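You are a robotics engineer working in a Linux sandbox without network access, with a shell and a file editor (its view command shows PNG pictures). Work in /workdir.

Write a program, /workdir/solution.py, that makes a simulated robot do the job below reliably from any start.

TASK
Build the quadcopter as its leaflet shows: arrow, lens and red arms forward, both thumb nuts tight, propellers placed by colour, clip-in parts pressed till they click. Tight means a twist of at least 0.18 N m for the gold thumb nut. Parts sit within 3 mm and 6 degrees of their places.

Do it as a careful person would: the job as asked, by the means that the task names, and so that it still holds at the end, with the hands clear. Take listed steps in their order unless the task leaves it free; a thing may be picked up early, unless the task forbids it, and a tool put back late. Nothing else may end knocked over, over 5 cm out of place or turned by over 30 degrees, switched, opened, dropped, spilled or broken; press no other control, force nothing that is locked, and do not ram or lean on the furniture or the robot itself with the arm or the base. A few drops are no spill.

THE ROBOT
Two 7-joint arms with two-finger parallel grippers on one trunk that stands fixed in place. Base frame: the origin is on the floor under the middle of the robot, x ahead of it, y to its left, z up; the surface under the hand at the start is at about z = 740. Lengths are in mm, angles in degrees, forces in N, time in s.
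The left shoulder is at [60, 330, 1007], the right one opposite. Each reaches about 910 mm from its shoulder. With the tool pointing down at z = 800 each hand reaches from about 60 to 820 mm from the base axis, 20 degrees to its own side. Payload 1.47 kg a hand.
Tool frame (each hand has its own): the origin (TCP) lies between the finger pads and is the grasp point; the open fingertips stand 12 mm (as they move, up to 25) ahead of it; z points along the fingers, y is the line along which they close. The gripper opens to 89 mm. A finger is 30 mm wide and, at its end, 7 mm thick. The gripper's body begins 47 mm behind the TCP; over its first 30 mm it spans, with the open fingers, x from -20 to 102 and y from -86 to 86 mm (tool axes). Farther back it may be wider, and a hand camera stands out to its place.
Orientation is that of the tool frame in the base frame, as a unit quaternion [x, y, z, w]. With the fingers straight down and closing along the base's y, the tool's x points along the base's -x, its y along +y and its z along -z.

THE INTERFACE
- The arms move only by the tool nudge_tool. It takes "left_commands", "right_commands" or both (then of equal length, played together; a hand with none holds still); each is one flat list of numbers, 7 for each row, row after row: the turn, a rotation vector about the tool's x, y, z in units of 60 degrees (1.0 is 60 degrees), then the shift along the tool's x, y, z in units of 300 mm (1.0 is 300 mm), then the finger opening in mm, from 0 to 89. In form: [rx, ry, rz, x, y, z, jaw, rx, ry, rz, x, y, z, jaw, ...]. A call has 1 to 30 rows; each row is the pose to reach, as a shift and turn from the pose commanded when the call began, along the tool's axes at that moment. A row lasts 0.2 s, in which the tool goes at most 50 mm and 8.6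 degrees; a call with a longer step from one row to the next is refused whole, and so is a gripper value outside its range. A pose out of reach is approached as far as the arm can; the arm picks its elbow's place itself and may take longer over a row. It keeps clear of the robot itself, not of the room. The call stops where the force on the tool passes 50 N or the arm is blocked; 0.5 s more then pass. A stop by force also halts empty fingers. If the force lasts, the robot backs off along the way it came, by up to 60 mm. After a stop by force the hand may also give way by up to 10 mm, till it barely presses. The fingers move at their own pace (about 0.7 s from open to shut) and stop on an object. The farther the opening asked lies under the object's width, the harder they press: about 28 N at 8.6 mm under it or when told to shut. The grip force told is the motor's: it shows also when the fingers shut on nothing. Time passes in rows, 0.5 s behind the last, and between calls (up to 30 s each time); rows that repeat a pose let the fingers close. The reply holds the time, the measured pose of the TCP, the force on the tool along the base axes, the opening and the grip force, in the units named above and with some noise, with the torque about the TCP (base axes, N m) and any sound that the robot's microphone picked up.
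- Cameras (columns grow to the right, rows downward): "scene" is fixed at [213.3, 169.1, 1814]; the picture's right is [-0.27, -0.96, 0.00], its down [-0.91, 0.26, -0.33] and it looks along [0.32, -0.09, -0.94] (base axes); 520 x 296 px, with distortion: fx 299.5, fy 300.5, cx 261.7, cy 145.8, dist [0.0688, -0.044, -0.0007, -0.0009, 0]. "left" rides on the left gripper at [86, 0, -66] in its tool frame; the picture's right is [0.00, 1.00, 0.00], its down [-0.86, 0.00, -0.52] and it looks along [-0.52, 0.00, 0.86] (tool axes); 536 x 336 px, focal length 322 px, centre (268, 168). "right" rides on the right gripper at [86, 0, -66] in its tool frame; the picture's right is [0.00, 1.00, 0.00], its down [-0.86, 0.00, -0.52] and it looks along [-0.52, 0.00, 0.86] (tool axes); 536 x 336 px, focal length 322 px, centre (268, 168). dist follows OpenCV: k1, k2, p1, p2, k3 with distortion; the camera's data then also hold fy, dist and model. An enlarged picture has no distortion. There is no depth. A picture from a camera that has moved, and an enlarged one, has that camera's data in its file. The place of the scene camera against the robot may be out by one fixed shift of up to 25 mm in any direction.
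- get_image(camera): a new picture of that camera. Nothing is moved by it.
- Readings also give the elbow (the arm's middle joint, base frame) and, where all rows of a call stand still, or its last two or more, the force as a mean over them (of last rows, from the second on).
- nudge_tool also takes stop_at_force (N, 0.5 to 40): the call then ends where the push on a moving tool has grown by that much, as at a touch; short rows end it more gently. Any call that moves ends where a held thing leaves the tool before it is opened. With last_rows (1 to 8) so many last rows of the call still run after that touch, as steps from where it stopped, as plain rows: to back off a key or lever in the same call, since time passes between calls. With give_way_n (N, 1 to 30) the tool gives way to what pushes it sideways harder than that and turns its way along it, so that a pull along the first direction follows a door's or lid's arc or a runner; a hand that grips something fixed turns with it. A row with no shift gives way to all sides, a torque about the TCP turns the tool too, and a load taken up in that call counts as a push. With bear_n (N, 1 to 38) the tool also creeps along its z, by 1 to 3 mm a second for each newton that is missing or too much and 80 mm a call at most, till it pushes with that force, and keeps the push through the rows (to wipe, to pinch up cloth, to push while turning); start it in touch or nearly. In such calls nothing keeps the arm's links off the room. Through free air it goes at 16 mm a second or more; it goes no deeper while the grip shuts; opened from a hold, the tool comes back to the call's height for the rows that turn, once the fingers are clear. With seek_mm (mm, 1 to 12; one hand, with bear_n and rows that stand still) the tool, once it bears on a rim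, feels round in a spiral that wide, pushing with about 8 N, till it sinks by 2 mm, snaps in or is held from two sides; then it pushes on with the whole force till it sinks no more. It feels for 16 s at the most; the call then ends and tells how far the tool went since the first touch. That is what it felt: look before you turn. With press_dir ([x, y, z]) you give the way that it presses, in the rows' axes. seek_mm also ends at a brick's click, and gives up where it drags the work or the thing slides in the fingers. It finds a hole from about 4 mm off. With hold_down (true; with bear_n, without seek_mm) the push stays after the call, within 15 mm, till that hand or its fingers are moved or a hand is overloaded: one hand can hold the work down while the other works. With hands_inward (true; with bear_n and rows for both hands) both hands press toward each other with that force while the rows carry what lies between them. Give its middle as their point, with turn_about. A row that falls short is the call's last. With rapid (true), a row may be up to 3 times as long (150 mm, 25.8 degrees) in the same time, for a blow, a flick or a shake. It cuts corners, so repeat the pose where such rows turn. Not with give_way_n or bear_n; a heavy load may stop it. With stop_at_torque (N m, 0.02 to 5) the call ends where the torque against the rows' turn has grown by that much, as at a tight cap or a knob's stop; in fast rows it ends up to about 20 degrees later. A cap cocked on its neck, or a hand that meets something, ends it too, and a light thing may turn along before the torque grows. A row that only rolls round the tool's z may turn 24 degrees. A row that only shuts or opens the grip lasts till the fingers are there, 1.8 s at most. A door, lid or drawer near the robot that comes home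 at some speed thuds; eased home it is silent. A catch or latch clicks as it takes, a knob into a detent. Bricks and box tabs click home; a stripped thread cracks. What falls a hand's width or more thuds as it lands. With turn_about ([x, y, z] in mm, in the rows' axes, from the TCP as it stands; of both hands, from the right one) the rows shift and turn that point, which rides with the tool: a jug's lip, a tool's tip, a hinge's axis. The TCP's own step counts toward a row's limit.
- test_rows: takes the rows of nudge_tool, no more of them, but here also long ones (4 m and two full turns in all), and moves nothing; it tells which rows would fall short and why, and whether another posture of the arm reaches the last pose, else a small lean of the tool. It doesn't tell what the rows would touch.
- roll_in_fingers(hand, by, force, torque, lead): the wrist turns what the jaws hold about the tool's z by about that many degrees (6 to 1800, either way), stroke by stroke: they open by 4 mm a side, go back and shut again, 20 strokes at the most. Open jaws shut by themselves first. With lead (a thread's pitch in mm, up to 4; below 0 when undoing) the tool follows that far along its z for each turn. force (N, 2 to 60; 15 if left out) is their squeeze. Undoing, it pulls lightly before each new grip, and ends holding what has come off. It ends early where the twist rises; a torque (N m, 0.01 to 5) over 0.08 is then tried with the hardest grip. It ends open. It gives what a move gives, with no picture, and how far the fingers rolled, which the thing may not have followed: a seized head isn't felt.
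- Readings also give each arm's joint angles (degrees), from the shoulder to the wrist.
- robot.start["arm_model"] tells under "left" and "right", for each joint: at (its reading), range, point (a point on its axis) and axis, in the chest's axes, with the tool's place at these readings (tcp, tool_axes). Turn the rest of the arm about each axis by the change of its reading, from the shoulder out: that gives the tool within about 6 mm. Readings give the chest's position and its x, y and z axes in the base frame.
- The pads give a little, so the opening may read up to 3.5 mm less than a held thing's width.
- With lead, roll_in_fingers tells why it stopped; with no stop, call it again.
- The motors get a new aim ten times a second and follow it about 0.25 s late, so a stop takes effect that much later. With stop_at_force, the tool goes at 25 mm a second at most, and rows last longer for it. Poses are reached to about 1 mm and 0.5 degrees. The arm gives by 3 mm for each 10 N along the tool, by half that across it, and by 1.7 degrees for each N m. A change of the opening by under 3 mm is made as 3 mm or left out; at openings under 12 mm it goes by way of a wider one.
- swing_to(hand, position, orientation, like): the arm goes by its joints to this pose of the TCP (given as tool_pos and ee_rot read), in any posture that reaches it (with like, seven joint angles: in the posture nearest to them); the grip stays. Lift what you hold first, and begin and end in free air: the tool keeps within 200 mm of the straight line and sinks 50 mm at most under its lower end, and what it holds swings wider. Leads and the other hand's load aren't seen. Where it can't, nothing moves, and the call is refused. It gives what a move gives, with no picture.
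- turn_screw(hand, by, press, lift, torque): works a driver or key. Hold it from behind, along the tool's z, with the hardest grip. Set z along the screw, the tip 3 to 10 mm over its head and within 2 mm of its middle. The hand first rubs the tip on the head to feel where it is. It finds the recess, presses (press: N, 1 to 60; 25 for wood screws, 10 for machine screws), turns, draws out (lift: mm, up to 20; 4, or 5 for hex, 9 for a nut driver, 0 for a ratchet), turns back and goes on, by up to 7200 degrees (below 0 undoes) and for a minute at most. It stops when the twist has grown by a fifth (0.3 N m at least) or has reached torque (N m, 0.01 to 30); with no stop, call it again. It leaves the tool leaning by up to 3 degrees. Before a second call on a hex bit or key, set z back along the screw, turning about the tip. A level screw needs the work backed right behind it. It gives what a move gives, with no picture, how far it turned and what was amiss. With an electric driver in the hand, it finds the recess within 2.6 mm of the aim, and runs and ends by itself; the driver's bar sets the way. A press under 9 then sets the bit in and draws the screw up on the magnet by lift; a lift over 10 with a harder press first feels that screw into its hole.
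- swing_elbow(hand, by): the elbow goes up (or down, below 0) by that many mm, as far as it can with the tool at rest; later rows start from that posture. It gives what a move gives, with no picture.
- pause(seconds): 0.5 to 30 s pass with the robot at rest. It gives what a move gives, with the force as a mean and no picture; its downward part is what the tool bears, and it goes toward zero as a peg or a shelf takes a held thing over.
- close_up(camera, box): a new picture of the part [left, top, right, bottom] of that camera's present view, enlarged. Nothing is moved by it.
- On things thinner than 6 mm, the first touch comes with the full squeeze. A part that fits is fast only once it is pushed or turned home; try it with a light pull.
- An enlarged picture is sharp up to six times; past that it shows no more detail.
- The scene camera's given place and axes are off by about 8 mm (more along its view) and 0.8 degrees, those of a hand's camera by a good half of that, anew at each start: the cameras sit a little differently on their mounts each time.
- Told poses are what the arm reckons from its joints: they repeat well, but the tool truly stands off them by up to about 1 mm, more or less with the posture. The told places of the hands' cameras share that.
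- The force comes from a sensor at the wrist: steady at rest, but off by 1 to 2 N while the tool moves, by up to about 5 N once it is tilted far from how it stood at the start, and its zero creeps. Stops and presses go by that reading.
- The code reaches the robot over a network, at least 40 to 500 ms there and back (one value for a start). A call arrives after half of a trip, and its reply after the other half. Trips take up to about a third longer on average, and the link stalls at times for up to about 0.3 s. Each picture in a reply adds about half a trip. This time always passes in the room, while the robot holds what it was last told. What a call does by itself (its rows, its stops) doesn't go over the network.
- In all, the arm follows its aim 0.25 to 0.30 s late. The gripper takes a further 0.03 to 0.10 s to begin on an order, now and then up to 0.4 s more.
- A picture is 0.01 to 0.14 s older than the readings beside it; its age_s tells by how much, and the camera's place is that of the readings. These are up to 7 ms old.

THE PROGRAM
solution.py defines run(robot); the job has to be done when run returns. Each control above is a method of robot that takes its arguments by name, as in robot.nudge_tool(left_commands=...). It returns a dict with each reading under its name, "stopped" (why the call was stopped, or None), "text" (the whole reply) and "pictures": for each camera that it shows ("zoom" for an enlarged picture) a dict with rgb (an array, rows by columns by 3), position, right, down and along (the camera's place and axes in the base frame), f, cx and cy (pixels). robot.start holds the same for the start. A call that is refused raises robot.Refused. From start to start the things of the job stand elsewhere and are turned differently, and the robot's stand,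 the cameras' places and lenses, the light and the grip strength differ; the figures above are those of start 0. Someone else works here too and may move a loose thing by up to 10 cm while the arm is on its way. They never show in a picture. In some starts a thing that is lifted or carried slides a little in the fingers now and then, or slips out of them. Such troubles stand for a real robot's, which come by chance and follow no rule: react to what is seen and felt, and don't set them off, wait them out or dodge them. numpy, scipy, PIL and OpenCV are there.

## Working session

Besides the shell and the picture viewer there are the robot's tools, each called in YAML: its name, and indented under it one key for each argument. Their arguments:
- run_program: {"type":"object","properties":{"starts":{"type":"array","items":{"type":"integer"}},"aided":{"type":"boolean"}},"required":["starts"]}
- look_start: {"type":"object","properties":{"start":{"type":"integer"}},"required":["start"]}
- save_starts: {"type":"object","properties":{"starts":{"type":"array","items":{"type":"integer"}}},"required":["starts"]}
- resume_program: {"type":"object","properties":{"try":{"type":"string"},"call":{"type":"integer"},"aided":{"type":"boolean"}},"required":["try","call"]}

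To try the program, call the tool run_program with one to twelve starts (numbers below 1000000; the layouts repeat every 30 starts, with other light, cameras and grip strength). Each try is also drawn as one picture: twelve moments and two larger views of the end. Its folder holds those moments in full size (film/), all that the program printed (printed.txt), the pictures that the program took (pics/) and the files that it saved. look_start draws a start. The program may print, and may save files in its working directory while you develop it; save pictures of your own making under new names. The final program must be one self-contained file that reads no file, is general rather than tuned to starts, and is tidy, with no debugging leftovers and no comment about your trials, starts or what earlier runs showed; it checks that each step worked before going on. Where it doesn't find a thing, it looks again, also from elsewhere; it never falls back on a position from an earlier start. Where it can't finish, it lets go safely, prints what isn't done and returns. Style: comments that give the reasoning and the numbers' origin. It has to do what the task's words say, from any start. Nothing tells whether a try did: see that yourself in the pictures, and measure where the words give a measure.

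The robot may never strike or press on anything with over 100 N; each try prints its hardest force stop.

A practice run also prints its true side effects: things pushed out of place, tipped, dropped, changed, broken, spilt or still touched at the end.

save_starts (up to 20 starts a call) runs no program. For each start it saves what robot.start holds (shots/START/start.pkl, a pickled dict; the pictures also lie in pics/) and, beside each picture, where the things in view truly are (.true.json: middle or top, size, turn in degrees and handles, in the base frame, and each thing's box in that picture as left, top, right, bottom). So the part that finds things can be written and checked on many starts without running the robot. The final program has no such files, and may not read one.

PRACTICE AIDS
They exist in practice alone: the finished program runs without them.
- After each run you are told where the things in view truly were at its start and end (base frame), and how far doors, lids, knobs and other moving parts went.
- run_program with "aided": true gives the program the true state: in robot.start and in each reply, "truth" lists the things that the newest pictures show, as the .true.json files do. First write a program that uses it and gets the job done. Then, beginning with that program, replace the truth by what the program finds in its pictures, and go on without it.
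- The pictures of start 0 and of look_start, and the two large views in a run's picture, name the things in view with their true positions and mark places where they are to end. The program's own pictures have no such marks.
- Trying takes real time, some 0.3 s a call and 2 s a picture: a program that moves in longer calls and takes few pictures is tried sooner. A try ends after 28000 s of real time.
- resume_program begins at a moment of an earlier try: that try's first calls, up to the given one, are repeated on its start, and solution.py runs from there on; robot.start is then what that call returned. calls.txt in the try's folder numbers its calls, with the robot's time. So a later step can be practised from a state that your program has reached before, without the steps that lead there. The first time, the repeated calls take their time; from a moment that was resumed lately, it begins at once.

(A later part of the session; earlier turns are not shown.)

```bash
cd /workdir; ls -la . src tools; wc -l src/*.py tools/*.py
```

```text
.:
total 48
drwxr-xr-x  9 agent agent 4096 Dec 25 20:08 .
drwxr-xr-x 22 root  root  4096 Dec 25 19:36 ..
drwxr-xr-x  2 agent agent 4096 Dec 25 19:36 pics
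drwxr-xr-x 19 agent agent 4096 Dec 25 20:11 runs
drwxr-xr-x 42 agent agent 4096 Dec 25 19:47 shots
-rw-r--r--  1 agent agent 4746 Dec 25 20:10 solution.py
drwxr-xr-x  2 agent agent 4096 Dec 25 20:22 src
drwxr-xr-x  3 agent agent 4096 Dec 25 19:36 start0
drwxr-xr-x  2 agent agent 4096 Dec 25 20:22 tools
drwxr-xr-x  2 agent agent 4096 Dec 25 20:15 view

src:
total 40
drwxr-xr-x 2 agent agent  4096 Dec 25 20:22 .
drwxr-xr-x 9 agent agent  4096 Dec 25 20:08 ..
-rw-r--r-- 1 agent agent  6293 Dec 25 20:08 a_geometry.py
-rw-r--r-- 1 agent agent  7948 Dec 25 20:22 b_parts.py
-rw-r--r-- 1 agent agent 16267 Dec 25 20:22 c_vision.py

tools:
total 80
drwxr-xr-x 2 agent agent 4096 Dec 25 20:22 .
drwxr-xr-x 9 agent agent 4096 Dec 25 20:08 ..
-rw-r--r-- 1 agent agent 2211 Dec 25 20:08 dev.py
-rw-r--r-- 1 agent agent  591 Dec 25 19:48 e1.py
-rw-r--r-- 1 agent agent 1920 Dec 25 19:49 e2.py
-rw-r--r-- 1 agent agent 1224 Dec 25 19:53 e3.py
-rw-r--r-- 1 agent agent 1136 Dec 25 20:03 e4.py
-rw-r--r-- 1 agent agent 1605 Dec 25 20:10 e5.py
-rw-r--r-- 1 agent agent 3141 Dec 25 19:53 explib.py
-rw-r--r-- 1 agent agent 1270 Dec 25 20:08 g1.py
-rw-r--r-- 1 agent agent 1637 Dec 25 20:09 g2.py
-rw-r--r-- 1 agent agent 2089 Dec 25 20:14 g3.py
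-rw-r--r-- 1 agent agent  634 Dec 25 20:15 g4.py
-rw-r--r-- 1 agent agent 4629 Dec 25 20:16 g5.py
-rw-r--r-- 1 agent agent 1786 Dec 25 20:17 g6.py
-rw-r--r-- 1 agent agent  638 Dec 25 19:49 mont.py
-rw-r--r-- 1 agent agent 2693 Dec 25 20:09 shapefit.py
-rw-r--r-- 1 agent agent 1974 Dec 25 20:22 t1.py
-rw-r--r-- 1 agent agent  942 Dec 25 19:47 truth.py
  171 src/a_geometry.py
  145 src/b_parts.py
  304 src/c_vision.py
   36 tools/dev.py
   12 tools/e1.py
   43 tools/e2.py
   20 tools/e3.py
   27 tools/e4.py
   27 tools/e5.py
   65 tools/explib.py
   27 tools/g1.py
   21 tools/g2.py
   22 tools/g3.py
   12 tools/g4.py
   60 tools/g5.py
   25 tools/g6.py
   16 tools/mont.py
   39 tools/shapefit.py
   36 tools/t1.py
   20 tools/truth.py
 1128 total
```

```bash
cd /workdir; cat src/a_geometry.py src/b_parts.py
```

```text
"""Builds the quadcopter of the leaflet with two arms and their hand cameras."""
import itertools

import cv2
import numpy as np
from scipy.spatial import ConvexHull
from scipy.spatial.transform import Rotation

# ---------------------------------------------------------------------------
# Poses are 4 x 4 matrices; lengths are in mm and angles in degrees.
# ---------------------------------------------------------------------------
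X, Y, Z = np.eye(3)


def pose(p=(0, 0, 0), R=None):
    T = np.eye(4)
    T[:3, 3] = p
    if R is not None:
        T[:3, :3] = R
    return T


def shift(x=0.0, y=0.0, z=0.0):
    return pose((x, y, z))


def turn(axis, degrees):
    return pose(R=cv2.Rodrigues(np.radians(degrees) * unit(axis))[0])


def inv(T):
    return pose(-T[:3, :3].T @ T[:3, 3], T[:3, :3].T)


def carry(T, points):
    return np.asarray(points, float) @ T[:3, :3].T + T[:3, 3]


def norm(v):
    return np.linalg.norm(v, axis=-1)


def unit(v):
    v = np.asarray(v, float)
    return v / np.maximum(norm(v), 1e-12)[..., None]


def twist(T):
    """A pose as six numbers: rotation vector (radians), then shift."""
    return np.r_[Rotation.from_matrix(T[:3, :3]).as_rotvec(), T[:3, 3]]


def untwist(v):
    return pose(v[3:], cv2.Rodrigues(np.array(v[:3], float))[0])


def angle_between(a, b):
    return np.degrees(np.arccos(np.clip(unit(a) @ unit(b), -1, 1)))


def gap(A, B):
    """Distance and angle between two poses."""
    v = twist(inv(A) @ B)
    return norm(v[3:]), np.degrees(norm(v[:3]))


def heading(v):
    return np.degrees(np.arctan2(v[1], v[0]))


def wrap(degrees):
    return (degrees + 180) % 360 - 180


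def turned_about(T, point, rotation):
    """T turned about a point, by a rotation given in the outer frame."""
    return pose(point) @ rotation @ pose(-np.asarray(point)) @ T


def swing(a, b):
    """The least rotation that takes direction a to direction b."""
    axis = np.cross(unit(a), unit(b))
    if norm(axis) < 1e-9:
        axis = np.cross(a, X if abs(unit(a)[0]) < 0.9 else Y)
    return turn(axis, angle_between(a, b))


def blend(A, B, share):
    v = twist(inv(A) @ B)
    return A @ untwist(v * share)


class Shape:
    """A union of convex solids, each given as (colour, corner points).

    It serves the vision (outlines and what hides them) and the planning
    (what a finger would touch) alike.
    """

    def __init__(self, solids):
        self.solids = [(colour, np.asarray(points, float)) for colour, points in solids]
        self.colours = [colour for colour, _ in solids]
        planes, self.first, samples = [], [], []
        for index, (_, points) in enumerate(self.solids):
            hull = ConvexHull(points)
            self.first.append(sum(map(len, planes)))
            _, faces = np.unique(hull.equations.round(4), axis=0, return_index=True)
            planes.append(hull.equations[faces])
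            for i, neighbours in enumerate(hull.neighbors):
                for k, j in enumerate(neighbours):
                    n1, n2 = hull.equations[i, :3], hull.equations[j, :3]
                    if j < i or n1 @ n2 > 0.9999:
                        continue
                    a, b = points[np.delete(hull.simplices[i], k)]
                    count = max(1, round(norm(b - a) / 2.0))
                    samples += [np.r_[a + (b - a) * (m + 0.5) / count, unit(b - a), n1, n2,
                                      norm(b - a) / count, index] for m in range(count)]
        self.planes = np.vstack(planes).astype(np.float32)
        # One row for every 2 mm of edge: place, direction, both faces' normals, length, solid.
        self.edges = np.array(samples)
        self.points = np.vstack([points for _, points in self.solids])
        self.low, self.high = self.points.min(0), self.points.max(0)
        self.middle = (self.low + self.high) / 2
        self.radius = norm(self.points - self.middle).max()

    def cast(self, eye, rays):
        """For each ray from the eye: distance to the first solid hit (or inf) and its index."""
        slope = rays.astype(np.float32) @ self.planes[:, :3].T
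        slope[np.abs(slope) < 1e-7] = 1e-7
        along = -(self.planes[:, :3] @ eye + self.planes[:, 3]).astype(np.float32) / slope
        enter = np.maximum.reduceat(np.where(slope < 0, along, -np.inf), self.first, axis=1)
        leave = np.minimum.reduceat(np.where(slope > 0, along, np.inf), self.first, axis=1)
        enter = np.where((enter < leave) & (enter > 0), enter, np.inf)
        return enter.min(1), enter.argmin(1)

    def clearance(self, points):
        """A lower bound of each point's distance from the shape; negative inside."""
        heights = points.astype(np.float32) @ self.planes[:, :3].T + self.planes[:, 3]
        return np.maximum.reduceat(heights, self.first, axis=1).min(1)


def prism(outline, z0, z1):
    return [(x, y, z) for x, y in outline for z in (z0, z1)]


def rectangle(width, length, x=0.0, y=0.0, corner=0.0):
    """Outline of a rectangle, with rounded corners of that radius."""
    if not corner:
        return [(x + a * width / 2, y + b * length / 2) for a in (-1, 1) for b in (-1, 1)]
    return [(x + a * (width / 2 - corner + corner * np.cos(t)), y + b * (length / 2 - corner + corner * np.sin(t)))
            for a in (-1, 1) for b in (-1, 1) for t in np.radians([0, 30, 60, 90])]


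def circle(diameter, x=0.0, y=0.0, sides=20):
    # The polygon is made a little larger, so that it is as often outside the circle as inside.
    r = diameter / 2 * (1 + (np.pi / sides) ** 2 / 3)
    return [(x + r * np.cos(t), y + r * np.sin(t)) for t in np.arange(sides) * 2 * np.pi / sides]


def bevelled(outline, z0, z1, bevel):
    """A prism whose top edge is broken by that much."""
    outline = np.array(outline)
    middle, half = outline.mean(0), np.ptp(outline, axis=0) / 2
    return prism(outline, z0, z1 - bevel) + prism(middle + (outline - middle) * (1 - bevel / half), z1, z1)[::2]


def walls(width, length, thickness, z0, z1, y=0.0):
    """The four walls of an open teal frame with these outer measures."""
    return [("teal", prism(outline, z0, z1)) for s in (-1, 1) for outline in (
        rectangle(thickness, length, s * (width - thickness) / 2, y),
        rectangle(width, thickness, 0, y + s * (length - thickness) / 2))]


# ---------------------------------------------------------------------------
# The kit. All measures were taken from enlarged pictures of its parts. Each part's z points up
# and its y forward when it is in place, and its origin lies in its underside.
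# ---------------------------------------------------------------------------
def disc(diameter, z, x=0.0, y=0.0):
    """A hole's mouth, as a flat mark."""
    return "hole", prism(circle(diameter, x, y, 12), z, z + 0.02)


def level(outline, z):
    return [(x, y, z) for x, y in outline]


def hub_solids():
    plate = [prism(outline, 8.6, 12) for outline in (
        rectangle(79.8, 60), rectangle(59.7, 131.7, corner=4), rectangle(37.7, 204.6, 0, 2.5, 4))]
    plate += [carry(turn(Z, a), prism(rectangle(29.7, 137.6, corner=4), 8.6, 12)) for a in (45, -45)]
    pins = [carry(turn(Z, a), prism(circle(5, r, 0, 8), 12, 29)) for a in (45, 135, 225, 315) for r in (37.5, 58.5)]
    studs = [prism(circle(6, 0, y, 8), 12, 48.5) for y in (-56, 56)]
    return ([("black", solid) for solid in plate] + [("steel", solid) for solid in pins + studs]
            + walls(36.55, 36.55, 1.85, 12, 17.3) + walls(32.7, 28.5, 2.95, 12, 21.5, 90)
            + [("teal", prism(circle(17.7, 0, -87), 12, 33.2)), disc(8.3, 33.2, 0, -87),
               ("white", prism([(-8.3, 25.8), (8.3, 25.8), (0, 44.5)], 12, 12.8)),
               ("foot", prism(rectangle(14, 186), 0, 8.6))])


def arm_solids(colour):
    """x runs outward; the holes at -62.5 and -41.5 go on the pins, the motor stands at 50."""
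    beam = prism([(-34.6, -9), (-34.6, 9)], 15, 34) + prism([(38, -9), (38, 9)], 22.6, 34)
    return [(colour, prism(rectangle(35.2, 21.9, -52.2, 0, 2), 12.1, 34)), (colour, beam),
            (colour, prism(circle(31.6, 50), 23.5, 34)), ("foot", prism(rectangle(8, 10, 51), 0, 23.5)),
            ("steel", prism(circle(26, 50), 34, 37.6)), ("black", prism(circle(27.4, 50), 37.6, 48.9)),
            ("pale", prism(circle(27.4, 50), 48.9, 49.7) + level(circle(22.7, 50), 52.4)),
            ("steel", prism(circle(5, 50, 0, 8), 52.4, 62)), disc(5.7, 34, -62.5), disc(5.7, 34, -41.5)]


def propeller_solids(colour, hand):
    """The blades lie along x, 2 mm under the hub's middle; hand is the sense of their pitch."""
    stations = [(7, 6.4, 4), (13, 9, 4.6), (20, 15.9, 6.3), (28, 18.3, 5.5), (40, 16.2, 3.6), (58, 10.9, 1.6),
                (76, 5.7, 0.7)]  # radius, chord, rise across the chord
    cuts = [[(r, u * chord / 2, 5.55 + hand * u * rise / 2 + v / 2) for u in (-1, 1) for v in (-1, 1)]
            for r, chord, rise in stations]
    blades = [(colour, carry(turn(Z, a), cuts[i] + cuts[i + 1])) for a in (0, 180) for i in range(len(cuts) - 1)]
    return [(colour, bevelled(circle(15), 0, 15, 0.6)), disc(5.4, 15), disc(5.4, -0.02)] + blades


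def plate_solids():
    corners = [(45.9, 43.5), (44.2, 47), (17.3, 66.8), (14.3, 67.8)]
    outline = [(a * x, b * y) for a in (-1, 1) for b in (-1, 1) for x, y in corners]
    return [("black", prism(outline, 0, 3))] + walls(41.05, 74.9, 3.1, 3, 14)


def controller_solids():
    return [("dark", bevelled(rectangle(31.9, 31.9, corner=3), 2.5, 16, 1)),
            ("board", prism(rectangle(32.2, 32.2, corner=3), 0, 2.5)),
            ("white", prism([(-9.2, 0.9), (9.2, 0.9), (0, 13.1)], 16, 16.02)),
            ("white", prism(rectangle(6.2, 9, 0, -3.6), 16, 16.02))]


def battery_solids():
    def piece(width, height, y0, y1):
        return carry(shift(z=13) @ turn(X, -90), prism(rectangle(width, height, corner=2), y0, y1))
    return [("gold", piece(34.3, 26.4, -27, 27)), ("black", piece(33.7, 26, 27, 33.8)),
            ("black", piece(33.7, 26, -33.8, -27))]


def camera_solids():
    lens = carry(shift(z=20.5) @ turn(X, -90), prism(circle(13.8), 10, 20.8))
    return [("blue", bevelled(rectangle(25.7, 21.7, corner=2), 0, 30.2, 1)), ("black", lens)]


def nut_solids():
    return [("gold", prism(circle(25.7), 12, 21.7)), ("gold", prism(circle(15.9), 0.2, 12)),
            disc(6.6, 21.7), disc(6.6, 0.18)]


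def mast_solids():
    return [("black", prism(circle(7.5, sides=12), 1, 71) + level(circle(5.5, sides=12), 0)),
            ("black", level(circle(7.5, sides=12), 66.6) + level(circle(15.2, sides=12), 71.1)),
            ("black", prism(circle(43.6), 71.1, 81.4) + level(circle(37.7), 84.4))]


class Kind:
    """A kind of part.

    key: the colour by which it is first noticed. rests: the part's directions that can point up
    when it lies still, the usual one first. folds: how many turns about z look the same (0 for a
    round part). pinches: where fingers can take it, as (middle, closing direction, width).
    """

    def __init__(self, name, solids, key, count, rests, folds, pinches=()):
        self.name, self.shape, self.key, self.count = name, Shape(solids), key, count
        self.rests, self.folds, self.pinches = [unit(up) for up in rests], folds, pinches


ARM_PINCHES = [((x, 0, 27), Y, 18) for x in (-19, 0, 18)] + [((-52, 0, 25), Y, 22), ((50, 0, 30), Y, 32)]
PROPELLER_PINCHES = [((0, 0, 7.5), Y, 15), ((0, 0, 7.5), Z, 15), ((30, 0, 5.5), Y, 18), ((-30, 0, 5.5), Y, 18)]
HUB = Kind("hub plate", hub_solids(), "teal", 1, [Z], 1, [((0, 0, 10.3), X, 80)])
PLATE = Kind("top plate", plate_solids(), "teal", 1, [Z], 2)
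RED_ARM = Kind("red arm", arm_solids("red"), "red", 2, [Z, Y, -Y], 1, ARM_PINCHES)
WHITE_ARM = Kind("white arm", arm_solids("white"), "white", 2, [Z, Y, -Y], 1, ARM_PINCHES)
ORANGE = Kind("orange propeller", propeller_solids("orange", -1), "orange", 2, [Z, Y, -Z], 2, PROPELLER_PINCHES)
GREEN = Kind("green propeller", propeller_solids("green", 1), "green", 2, [Z, Y, -Z], 2, PROPELLER_PINCHES)
BATTERY = Kind("battery", battery_solids(), "gold", 1, [Z, X], 2)
NUT = Kind("thumb nut", nut_solids(), "gold", 2, [Z, -Z, X], 0)
CAMERA = Kind("nose camera", camera_solids(), "blue", 1, [Z, X, -X, Y, -Y, -Z], 1)
MAST = Kind("GPS mast", mast_solids(), "black", 1, [X, (1, 0, 0.25), -Z], 0)
CONTROLLER = Kind("flight controller", controller_solids(), "white", 1, [Z], 1)
# Large things come first, so that their pixels are not taken for small ones.
KINDS = [HUB, PLATE, RED_ARM, WHITE_ARM, ORANGE, GREEN, BATTERY, NUT, CAMERA, MAST, CONTROLLER]


# ---------------------------------------------------------------------------
# The hand, in the tool frame
# ---------------------------------------------------------------------------
LENS = pose((86.4, 0, -66.1), Rotation.from_matrix([[0, -0.8559, -0.5171], [1, 0, 0], [0, -0.5171, 0.8559]]).as_matrix())


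def tip_reach(opening):
    """How far the fingertips stand ahead of the TCP; felt by touching the bench."""
    return float(np.interp(opening, [0, 20, 35, 50, 70, 89], [24.6, 25, 24.3, 22.5, 18.2, 12]))


def finger_solids(opening):
    """Pad, its backing and the links of both fingers."""
    tip, half = tip_reach(opening), opening / 2
    elbow = np.interp(opening, [0, 20, 89], [56, 62, 88]), np.interp(opening, [0, 20, 89], [-38, -42, -68])
    solids = []
    for s in (-1, 1):
        solids += [prism(rectangle(30, 7, 0, s * (half + 3.5)), tip - 40, tip),
                   prism(rectangle(18, 6.5, 0, s * (half + 10.2)), tip - 40, tip - 8),
                   prism(rectangle(30, 17, 0, s * (half + 8.5)), tip - 54, tip - 39),
                   [(x, s * y, z) for x in (-11, 11) for y, z in (
                       (half + 17, tip - 42), (half + 5, tip - 50), elbow, (50, -88))]]
    return [("black", solid) for solid in solids]


def hand_solids(opening):
    """The fingers, the gripper's body with its plug, the camera on its stalk, and the wrist."""
    body = level(rectangle(44, 106), -46) + level(rectangle(76, 100), -155)
    stalk = prism(rectangle(36, 30, 88), -92, -50) + level(rectangle(10, 12, 35), -140)
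    return finger_solids(opening) + [("body", solid) for solid in (
        body, stalk, prism(rectangle(30, 32, -42), -118, -82), prism(circle(100, sides=8), -290, -155))]
```

```bash
cd /workdir; cat src/c_vision.py
```

```text
# ---------------------------------------------------------------------------
# Vision
# ---------------------------------------------------------------------------
def ramp(value, zero, one):
    return np.clip((value - zero) / (one - zero), 0, 1)


def band(value, low, high, soft):
    return np.minimum(ramp(value, low - soft, low + soft), ramp(value, high + soft, high - soft))


# How much a pixel looks like each material, from its hue (degrees), its saturation and its
# brightness, all taken after the bench's grey has been scaled to (1, 1, 1).
LOOKS = {
    "teal": lambda h, s, v: band(h, 160, 196, 5) * ramp(s, 0.18, 0.34) * ramp(v, 0.2, 0.35),
    "green": lambda h, s, v: band(h, 95, 158, 5) * ramp(s, 0.14, 0.3) * ramp(v, 0.2, 0.35),
    "blue": lambda h, s, v: band(h, 203, 245, 5) * ramp(s, 0.25, 0.42) * ramp(v, 0.2, 0.35),
    "red": lambda h, s, v: band(wrap(h), -25, 8, 4) * ramp(s, 0.3, 0.5) * ramp(v, 0.2, 0.35),
    "orange": lambda h, s, v: band(wrap(h), 7, 26, 3) * ramp(s, 0.3, 0.5) * ramp(v, 0.5, 0.8),
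    "gold": lambda h, s, v: band(h, 28, 62, 4) * ramp(s + 0.02 * np.clip(h - 40, 0, 12), 0.62, 0.76) * ramp(v, 0.25, 0.4),
    "white": lambda h, s, v: ramp(s, 0.3, 0.18) * ramp(v, 1.1, 1.3),
    "pale": lambda h, s, v: ramp(s, 0.42, 0.3) * ramp(v, 0.5, 0.7),
    "black": lambda h, s, v: ramp(v, 0.62, 0.42) * ramp(s * v, 0.2, 0.12),
    "dark": lambda h, s, v: ramp(v, 1.15, 0.7) * ramp(s * v, 0.2, 0.12),
    "wood": lambda h, s, v: band(h, 24, 50, 4) * ramp(s, 0.18, 0.3) * ramp(v, 0.3, 0.5),
    "hole": lambda h, s, v: ramp(v, 0.9, 0.6),
}
# Greys: whether they are brighter or darker than what lies round them.
NEUTRAL = {"white": 1, "black": -1, "dark": -1, "hole": -1, "pale": 0}
# What a pixel of that colour counts when a whole part is matched; unlisted colours count 1.
TELLING = {"black": 0.6, "dark": 0.4, "pale": 0, "hole": 0, "steel": 0, "foot": 0, "board": 0}


class Picture:
    """A picture with the pose of its camera (axes: right, down, along)."""

    def __init__(self, data, correction, grey):
        self.f, self.centre = data["f"], np.array([data["cx"], data["cy"]])
        axes = np.array([data["right"], data["down"], data["along"]]).T
        self.told = pose(data["position"], Rotation.from_matrix(axes).as_matrix())
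        self.camera = self.told @ correction
        self.rgb = data["rgb"].astype(np.float32) / np.float32(grey)
        self.smooth = cv2.GaussianBlur(self.rgb, (0, 0), 0.8)
        self.hsv = cv2.split(cv2.cvtColor(self.smooth, cv2.COLOR_RGB2HSV))
        self.size = np.array(self.rgb.shape[1::-1])
        self.maps = {}
        self.blockers = []

    def likeness(self, colour):
        if colour not in self.maps:
            self.maps[colour] = LOOKS[colour](*self.hsv).astype(np.float32)
        return self.maps[colour]

    def project(self, points):
        """Pixels (counted so that the first pixel's middle is 0) and depths of base-frame points."""
        local = carry(inv(self.camera), points)
        depth = np.maximum(local[..., 2], 1e-3)
        return local[..., :2] / depth[..., None] * self.f + self.centre - 0.5, depth

    def rays(self, pixels):
        flat = (np.asarray(pixels, float) + 0.5 - self.centre) / self.f
        return unit(np.concatenate([flat, np.ones_like(flat[..., :1])], -1)) @ self.camera[:3, :3].T

    def on_level(self, pixels, z):
        rays, eye = self.rays(pixels), self.camera[:3, 3]
        return eye + rays * ((z - eye[2]) / rays[..., 2:])

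    def shows(self, pixels, margin=0):
        return np.all((pixels >= margin) & (pixels <= self.size - 1 - margin), axis=-1)


def sample(image, pixels):
    pixels = pixels.astype(np.float32)
    return cv2.remap(image, pixels[..., 0], pixels[..., 1], cv2.INTER_LINEAR, borderMode=cv2.BORDER_REPLICATE)


def outline(shape, T, picture):
    """The points of a shape where the picture should show a change of colour.

    These are the rims of its solids as seen from the camera. Two rays, just inside and just
    outside each, tell whether it is in view and which colours meet there.
    """
    eye = carry(inv(T), picture.camera[:3, 3])
    edges = shape.edges
    view = edges[:, :3] - eye
    edges = edges[((view * edges[:, 6:9]).sum(1) < 0) != ((view * edges[:, 9:12]).sum(1) < 0)]
    edges = edges[picture.shows(picture.project(carry(T, edges[:, :3]))[0], 3)]
    view = edges[:, :3] - eye
    across = np.cross(unit(view), edges[:, 3:6])
    length = edges[:, 12] * norm(across)
    across = unit(across) * np.sign((across * (edges[:, 6:9] + edges[:, 9:12])).sum(1))[:, None]
    rays = unit(np.vstack([view - 0.2 * across, view + 0.2 * across]))
    reach, solid = shape.cast(eye, rays)
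    colour = np.where(np.isfinite(reach), np.array(shape.colours)[solid], "")
    own = np.array(shape.colours)[edges[:, 13].astype(int)]
    count, distance = len(edges), norm(view)
    keep = (colour[:count] == own) & (reach[:count] > distance - 8) & (colour[count:] != own)
    keep &= np.isin(own, list(LOOKS)) & (length > 0.1) & (reach[count:] > distance - 1.5)
    index = np.flatnonzero(keep)
    for other, place in picture.blockers:
        into = inv(place) @ T
        # A wider berth here: the other thing's place is known less well than the shape itself.
        beside = unit(np.vstack([view[index] + s * 0.8 * across[index] for s in (-1, 1)]))
        hidden = other.cast(carry(into, eye), beside @ into[:3, :3].T)[0].reshape(2, -1).min(0)
        index = index[hidden > distance[index] - 1]
    return edges[index, :3], across[index], length[index], own[index], colour[count:][index]


def find_edges(shape, T, picture, reach):
    """Seeks each point of the outline within reach (mm) across its edge.

    A find is a plane through the camera in which the point has to lie. Returned are the points
    (shape's frame), the planes' normals (base frame), each point's length of edge and how
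    clearly it was found (0 to 1).
    """
    points, across, length, inside, outside = outline(shape, T, picture)
    if not len(points):
        return points, across, length, length
    pixels, depth = picture.project(carry(T, points))
    normal = unit(picture.project(carry(T, points + 0.1 * across))[0] - pixels)
    tangent = normal[:, ::-1] * (1, -1)
    scale = picture.f / np.median(depth)
    half = int(np.clip(reach * scale, 3, 60))
    side = int(np.clip(0.6 * scale, 2, 4))
    steps = np.arange(-half - side, half + side + 1)
    line = pixels[:, None] + steps[None, :, None] * normal[:, None]
    offsets = [t * tangent[:, None] * np.clip(0.4 * scale, 0.7, 2.5) for t in (-1, 0, 1)]
    # The square root evens out the contrast of dark and bright edges.
    profile = np.sqrt(sum(sample(picture.smooth, line + offset) for offset in offsets) / 3 + 0.02)
    slope = norm(profile[:, side + 1:1 - side] - profile[:, side - 1:-side - 1])
    fits = np.zeros_like(slope)
    for colour, beyond in set(zip(inside, outside)):
        rows = (inside == colour) & (outside == beyond)
        like = sample(picture.likeness(colour), line[rows])
        within, without = like[:, :-2 * side], like[:, 2 * side:]
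        if colour in NEUTRAL:
            # Greys can't be told from the bench by their hue; the step's sign has to serve.
            step = (profile[rows, :-2 * side] - profile[rows, 2 * side:]).mean(2) * NEUTRAL[colour]
            fits[rows] = within * (ramp(step, 0.0, 0.06) if NEUTRAL[colour] else 1)
        else:
            fits[rows] = within * (1 - 0.85 * without)
        if beyond in LOOKS:
            fits[rows] *= 0.3 + 0.7 * sample(picture.likeness(beyond), line[rows])[:, 2 * side:]
    peak = np.zeros_like(slope, bool)
    peak[:, 1:-1] = (slope[:, 1:-1] >= slope[:, :-2]) & (slope[:, 1:-1] > slope[:, 2:])
    clear = peak * fits * slope / (slope + 0.03) * ramp(slope, 0.01, 0.025) * picture.shows(line[:, side:-side], 1)
    best = np.clip((clear * (1 - 0.5 * (steps[side:-side] / half) ** 2)).argmax(1), 1, 2 * half - 1)
    rows = np.arange(len(points))
    a, b, c = (slope[rows, best + k] for k in (-1, 0, 1))
    found = pixels + normal * (best - half + np.clip(0.5 * (a - c) / np.minimum(a - 2 * b + c, -1e-6), -1, 1))[:, None]
    planes = unit(np.cross(picture.rays(found - tangent), picture.rays(found + tangent)))
    planes *= np.sign((planes * (across @ T[:3, :3].T)).sum(1))[:, None]
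    return points, planes, length, clear[rows, best]


class Fit:
    """A fitted pose: T, its information matrix (shape's frame), and the length and share of
    the outline that lies on edges of the pictures."""

    def __init__(self, T, information, matched, expected):
        self.T, self.information = T, information
        self.matched, self.share = matched, matched / max(expected, 1e-6)


def stiffness(degrees, mm):
    """Information matrix of a pose that is known to within these spreads (one or three each)."""
    return np.diag(np.r_[np.radians(degrees) * np.ones(3), mm * np.ones(3)] ** -2.0)


def fit_pose(shape, T, pictures, prior, reaches=(4, 2, 1)):
    """Moves the shape from T until its outline lies on the pictures' edges.

    prior is the information matrix of the first T, in the shape's frame.
    """
    first = T
    for reach in reaches:
        finds = [(picture, find_edges(shape, T, picture, reach)) for picture in pictures]
        points, planes, length, clear = (np.concatenate([find[k] for _, find in finds]) for k in range(4))
        eyes = np.vstack([np.tile(picture.camera[:3, 3], (len(find[0]), 1)) for picture, find in finds])
        pixel = np.concatenate([norm(carry(T, find[0]) - picture.camera[:3, 3]) / picture.f for picture, find in finds])
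        # An edge is good to a third of a pixel, and the models to about 0.15 mm; the errors
        # along 10 mm of one edge are taken to be one and the same.
        spread = np.hypot(0.15, 0.35 * pixel)
        for soften in (0.5, 0.3, 0.15, 0.08):
            miss = ((carry(T, points) - eyes) * planes).sum(1)
            local = planes @ T[:3, :3]
            J = np.hstack([np.cross(points, local), local])
            weight = clear * length / 10 / spread ** 2 / (1 + (miss / (1.5 * spread + soften * reach)) ** 2) ** 2
            information = (J.T * weight) @ J
            step = np.linalg.solve(information + prior, -(J.T * weight) @ miss - prior @ twist(inv(first) @ T))
            T = T @ untwist(step)
    miss = ((carry(T, points) - eyes) * planes).sum(1)
    matched = (length * ramp(clear, 0.05, 0.3) * ramp(np.abs(miss), 3.5 * spread, 2 * spread)).sum()
    return Fit(T, information, matched, length.sum())


def paint(shape, T, picture, scale, values, canvas, origin=(0, 0)):
    """Draws a shape's solids, lowest first, each with the value of its colour."""
    eye = picture.camera[:3, 3]
    corners = [carry(T, points) for _, points in shape.solids]
    ends = np.cumsum([len(points) for points in corners])
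    pixels = np.split((picture.project(np.vstack(corners))[0] + 0.5) * scale - 0.5 - origin, ends[:-1])
    toward = unit(unit(eye - T[:3, 3]) + 2 * Z)
    for i in np.argsort([points.mean(0) @ toward for points in corners]):
        if shape.colours[i] in values:
            hull = cv2.convexHull(np.clip(pixels[i] * 16, -1e6, 1e6).astype(np.int32))
            cv2.fillConvexPoly(canvas, hull, values[shape.colours[i]], shift=4)
    return canvas


def cover(picture, items, margin):
    """Mask of the pixels that these (shape, pose) pairs hide, widened by margin pixels."""
    mask = np.zeros(picture.size[::-1], np.uint8)
    for shape, T in items:
        if carry(inv(picture.camera) @ T, shape.middle)[2] > 20:
            paint(shape, T, picture, 1.0, dict.fromkeys(shape.colours, 1), mask)
    return cv2.dilate(mask, np.ones((2 * margin + 1,) * 2, np.uint8))


def lying(kind, up, yaw, x, y, floor):
    """The pose of a part that rests on the floor with its middle over (x, y)."""
    T = turn(Z, yaw) @ swing(up, Z)
    T[:3, 3] = np.array([x, y, 0]) - carry(T, kind.shape.middle)
    T[2, 3] += floor - carry(T, kind.shape.points)[:, 2].min()
    return T


def match_coarse(kind, picture, spot, radius, floor, hidden, rests):
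    """Tries a kind in all its rests and headings within radius of a spot.

    Each try is drawn and slid over the picture's colours at 1.5 mm to the pixel. Returned are
    (score, pose, rest's number), best first; a score is the area in mm2 that fits less the area
    that doesn't.
    """
    centre, depth = picture.project(np.array([spot[0], spot[1], floor + 15]))
    scale = min(1.0, depth / picture.f / 1.5)
    mm = depth / picture.f / scale
    slack, half = int(radius / mm) + 1, int(kind.shape.radius * 1.2 / mm) + 4
    origin = np.round((centre + 0.5) * scale - 0.5) - half
    colours = [colour for colour in dict.fromkeys(kind.shape.colours) if TELLING.get(colour, 1)]
    values = {colour: colours.index(colour) + 1 if colour in colours else 255 for colour in kind.shape.colours}
    window = np.float32([[scale, 0, (scale - 1) / 2 - origin[0] + slack], [0, scale, (scale - 1) / 2 - origin[1] + slack]])
    votes = []
    for colour in colours:
        vote = (2 * picture.likeness(colour) - 0.8) * (1 - hidden) * np.float32(TELLING.get(colour, 1))
        vote = cv2.blur(vote, (round(1 / scale),) * 2)
        votes.append(cv2.warpAffine(vote, window, (2 * (half + slack) + 1,) * 2))
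    tries = []
    for number, up in enumerate(rests):
        upright = abs(up[2]) > 0.99
        span = 360 if not upright else 360 / kind.folds if kind.folds else 1
        for yaw in np.arange(0, span, np.clip(400 / kind.shape.radius, 5, 15)):
            T = lying(kind, up, yaw, spot[0], spot[1], floor)
            labels = paint(kind.shape, T, picture, scale, values, np.zeros((2 * half + 1,) * 2, np.uint8), origin)
            x, y, w, h = cv2.boundingRect(labels)
            if not w:
                continue
            score = sum(cv2.matchTemplate(vote[y:y + h + 2 * slack, x:x + w + 2 * slack],
                                          (labels[y:y + h, x:x + w] == i + 1).astype(np.float32), cv2.TM_CCORR)
                        for i, vote in enumerate(votes))
            _, best, _, place = cv2.minMaxLoc(score)
            middle = carry(T, kind.shape.middle)
            moved = picture.on_level(picture.project(middle)[0] + (np.array(place) - slack) / scale, middle[2])
            tries.append((best * mm ** 2, pose(moved - middle) @ T, number))
    return sorted(tries, key=lambda entry: -entry[0])


def loose_prior(T, degrees, mm, height):
    """Information of a pose whose height is known better than its place on the bench."""
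    up = T[2, :3]
    prior = stiffness(degrees, mm)
    prior[3:, 3:] += np.outer(up, up) / height ** 2
    return prior


def recognise(kind, pictures, spot, radius, floor, hidden, rests=None):
    """The best fit of a kind near a spot, or None. The first picture is the one searched."""
    tries = match_coarse(kind, pictures[0], spot, radius, floor, hidden, kind.rests if rests is None else rests)
    best, taken = None, []
    for score, T, rest in tries:
        if score < 0.6 * tries[0][0] or score < 20 or len(taken) >= 7:
            break
        alike = [other for other, number in taken if number == rest]
        if len(alike) >= (2 if rest else 3) or any(gap(T, other)[1] < 40 for other in alike):
            continue
        taken.append((T, rest))
        fit = fit_pose(kind.shape, T, pictures, loose_prior(T, 6, 8, 3), (6, 4, 2.5, 1.5, 1))
        # An unusual rest has to fit clearly better than the usual one.
        fit.merit = fit.share * np.sqrt(fit.matched) * (0.93 if rest else 1)
        if best is None or fit.merit > best.merit:
            best = fit
    return best


def spots_of(picture, colour, hidden, floor):
    """Places on the bench where the picture shows a patch of that colour, largest first."""
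    mm = (picture.camera[2, 3] - floor) / picture.f
    mask = ((picture.likeness(colour) > 0.5) & (hidden == 0)).astype(np.uint8)
    joined = cv2.morphologyEx(mask, cv2.MORPH_CLOSE, np.ones((int(4 / mm) + 1,) * 2, np.uint8))
    _, _, stats, middles = cv2.connectedComponentsWithStats(joined)
    areas = stats[1:, cv2.CC_STAT_AREA] * mm ** 2
    return [picture.on_level(middles[1 + i], floor + 15) for i in np.argsort(-areas) if 50 < areas[i] < 7000]
```

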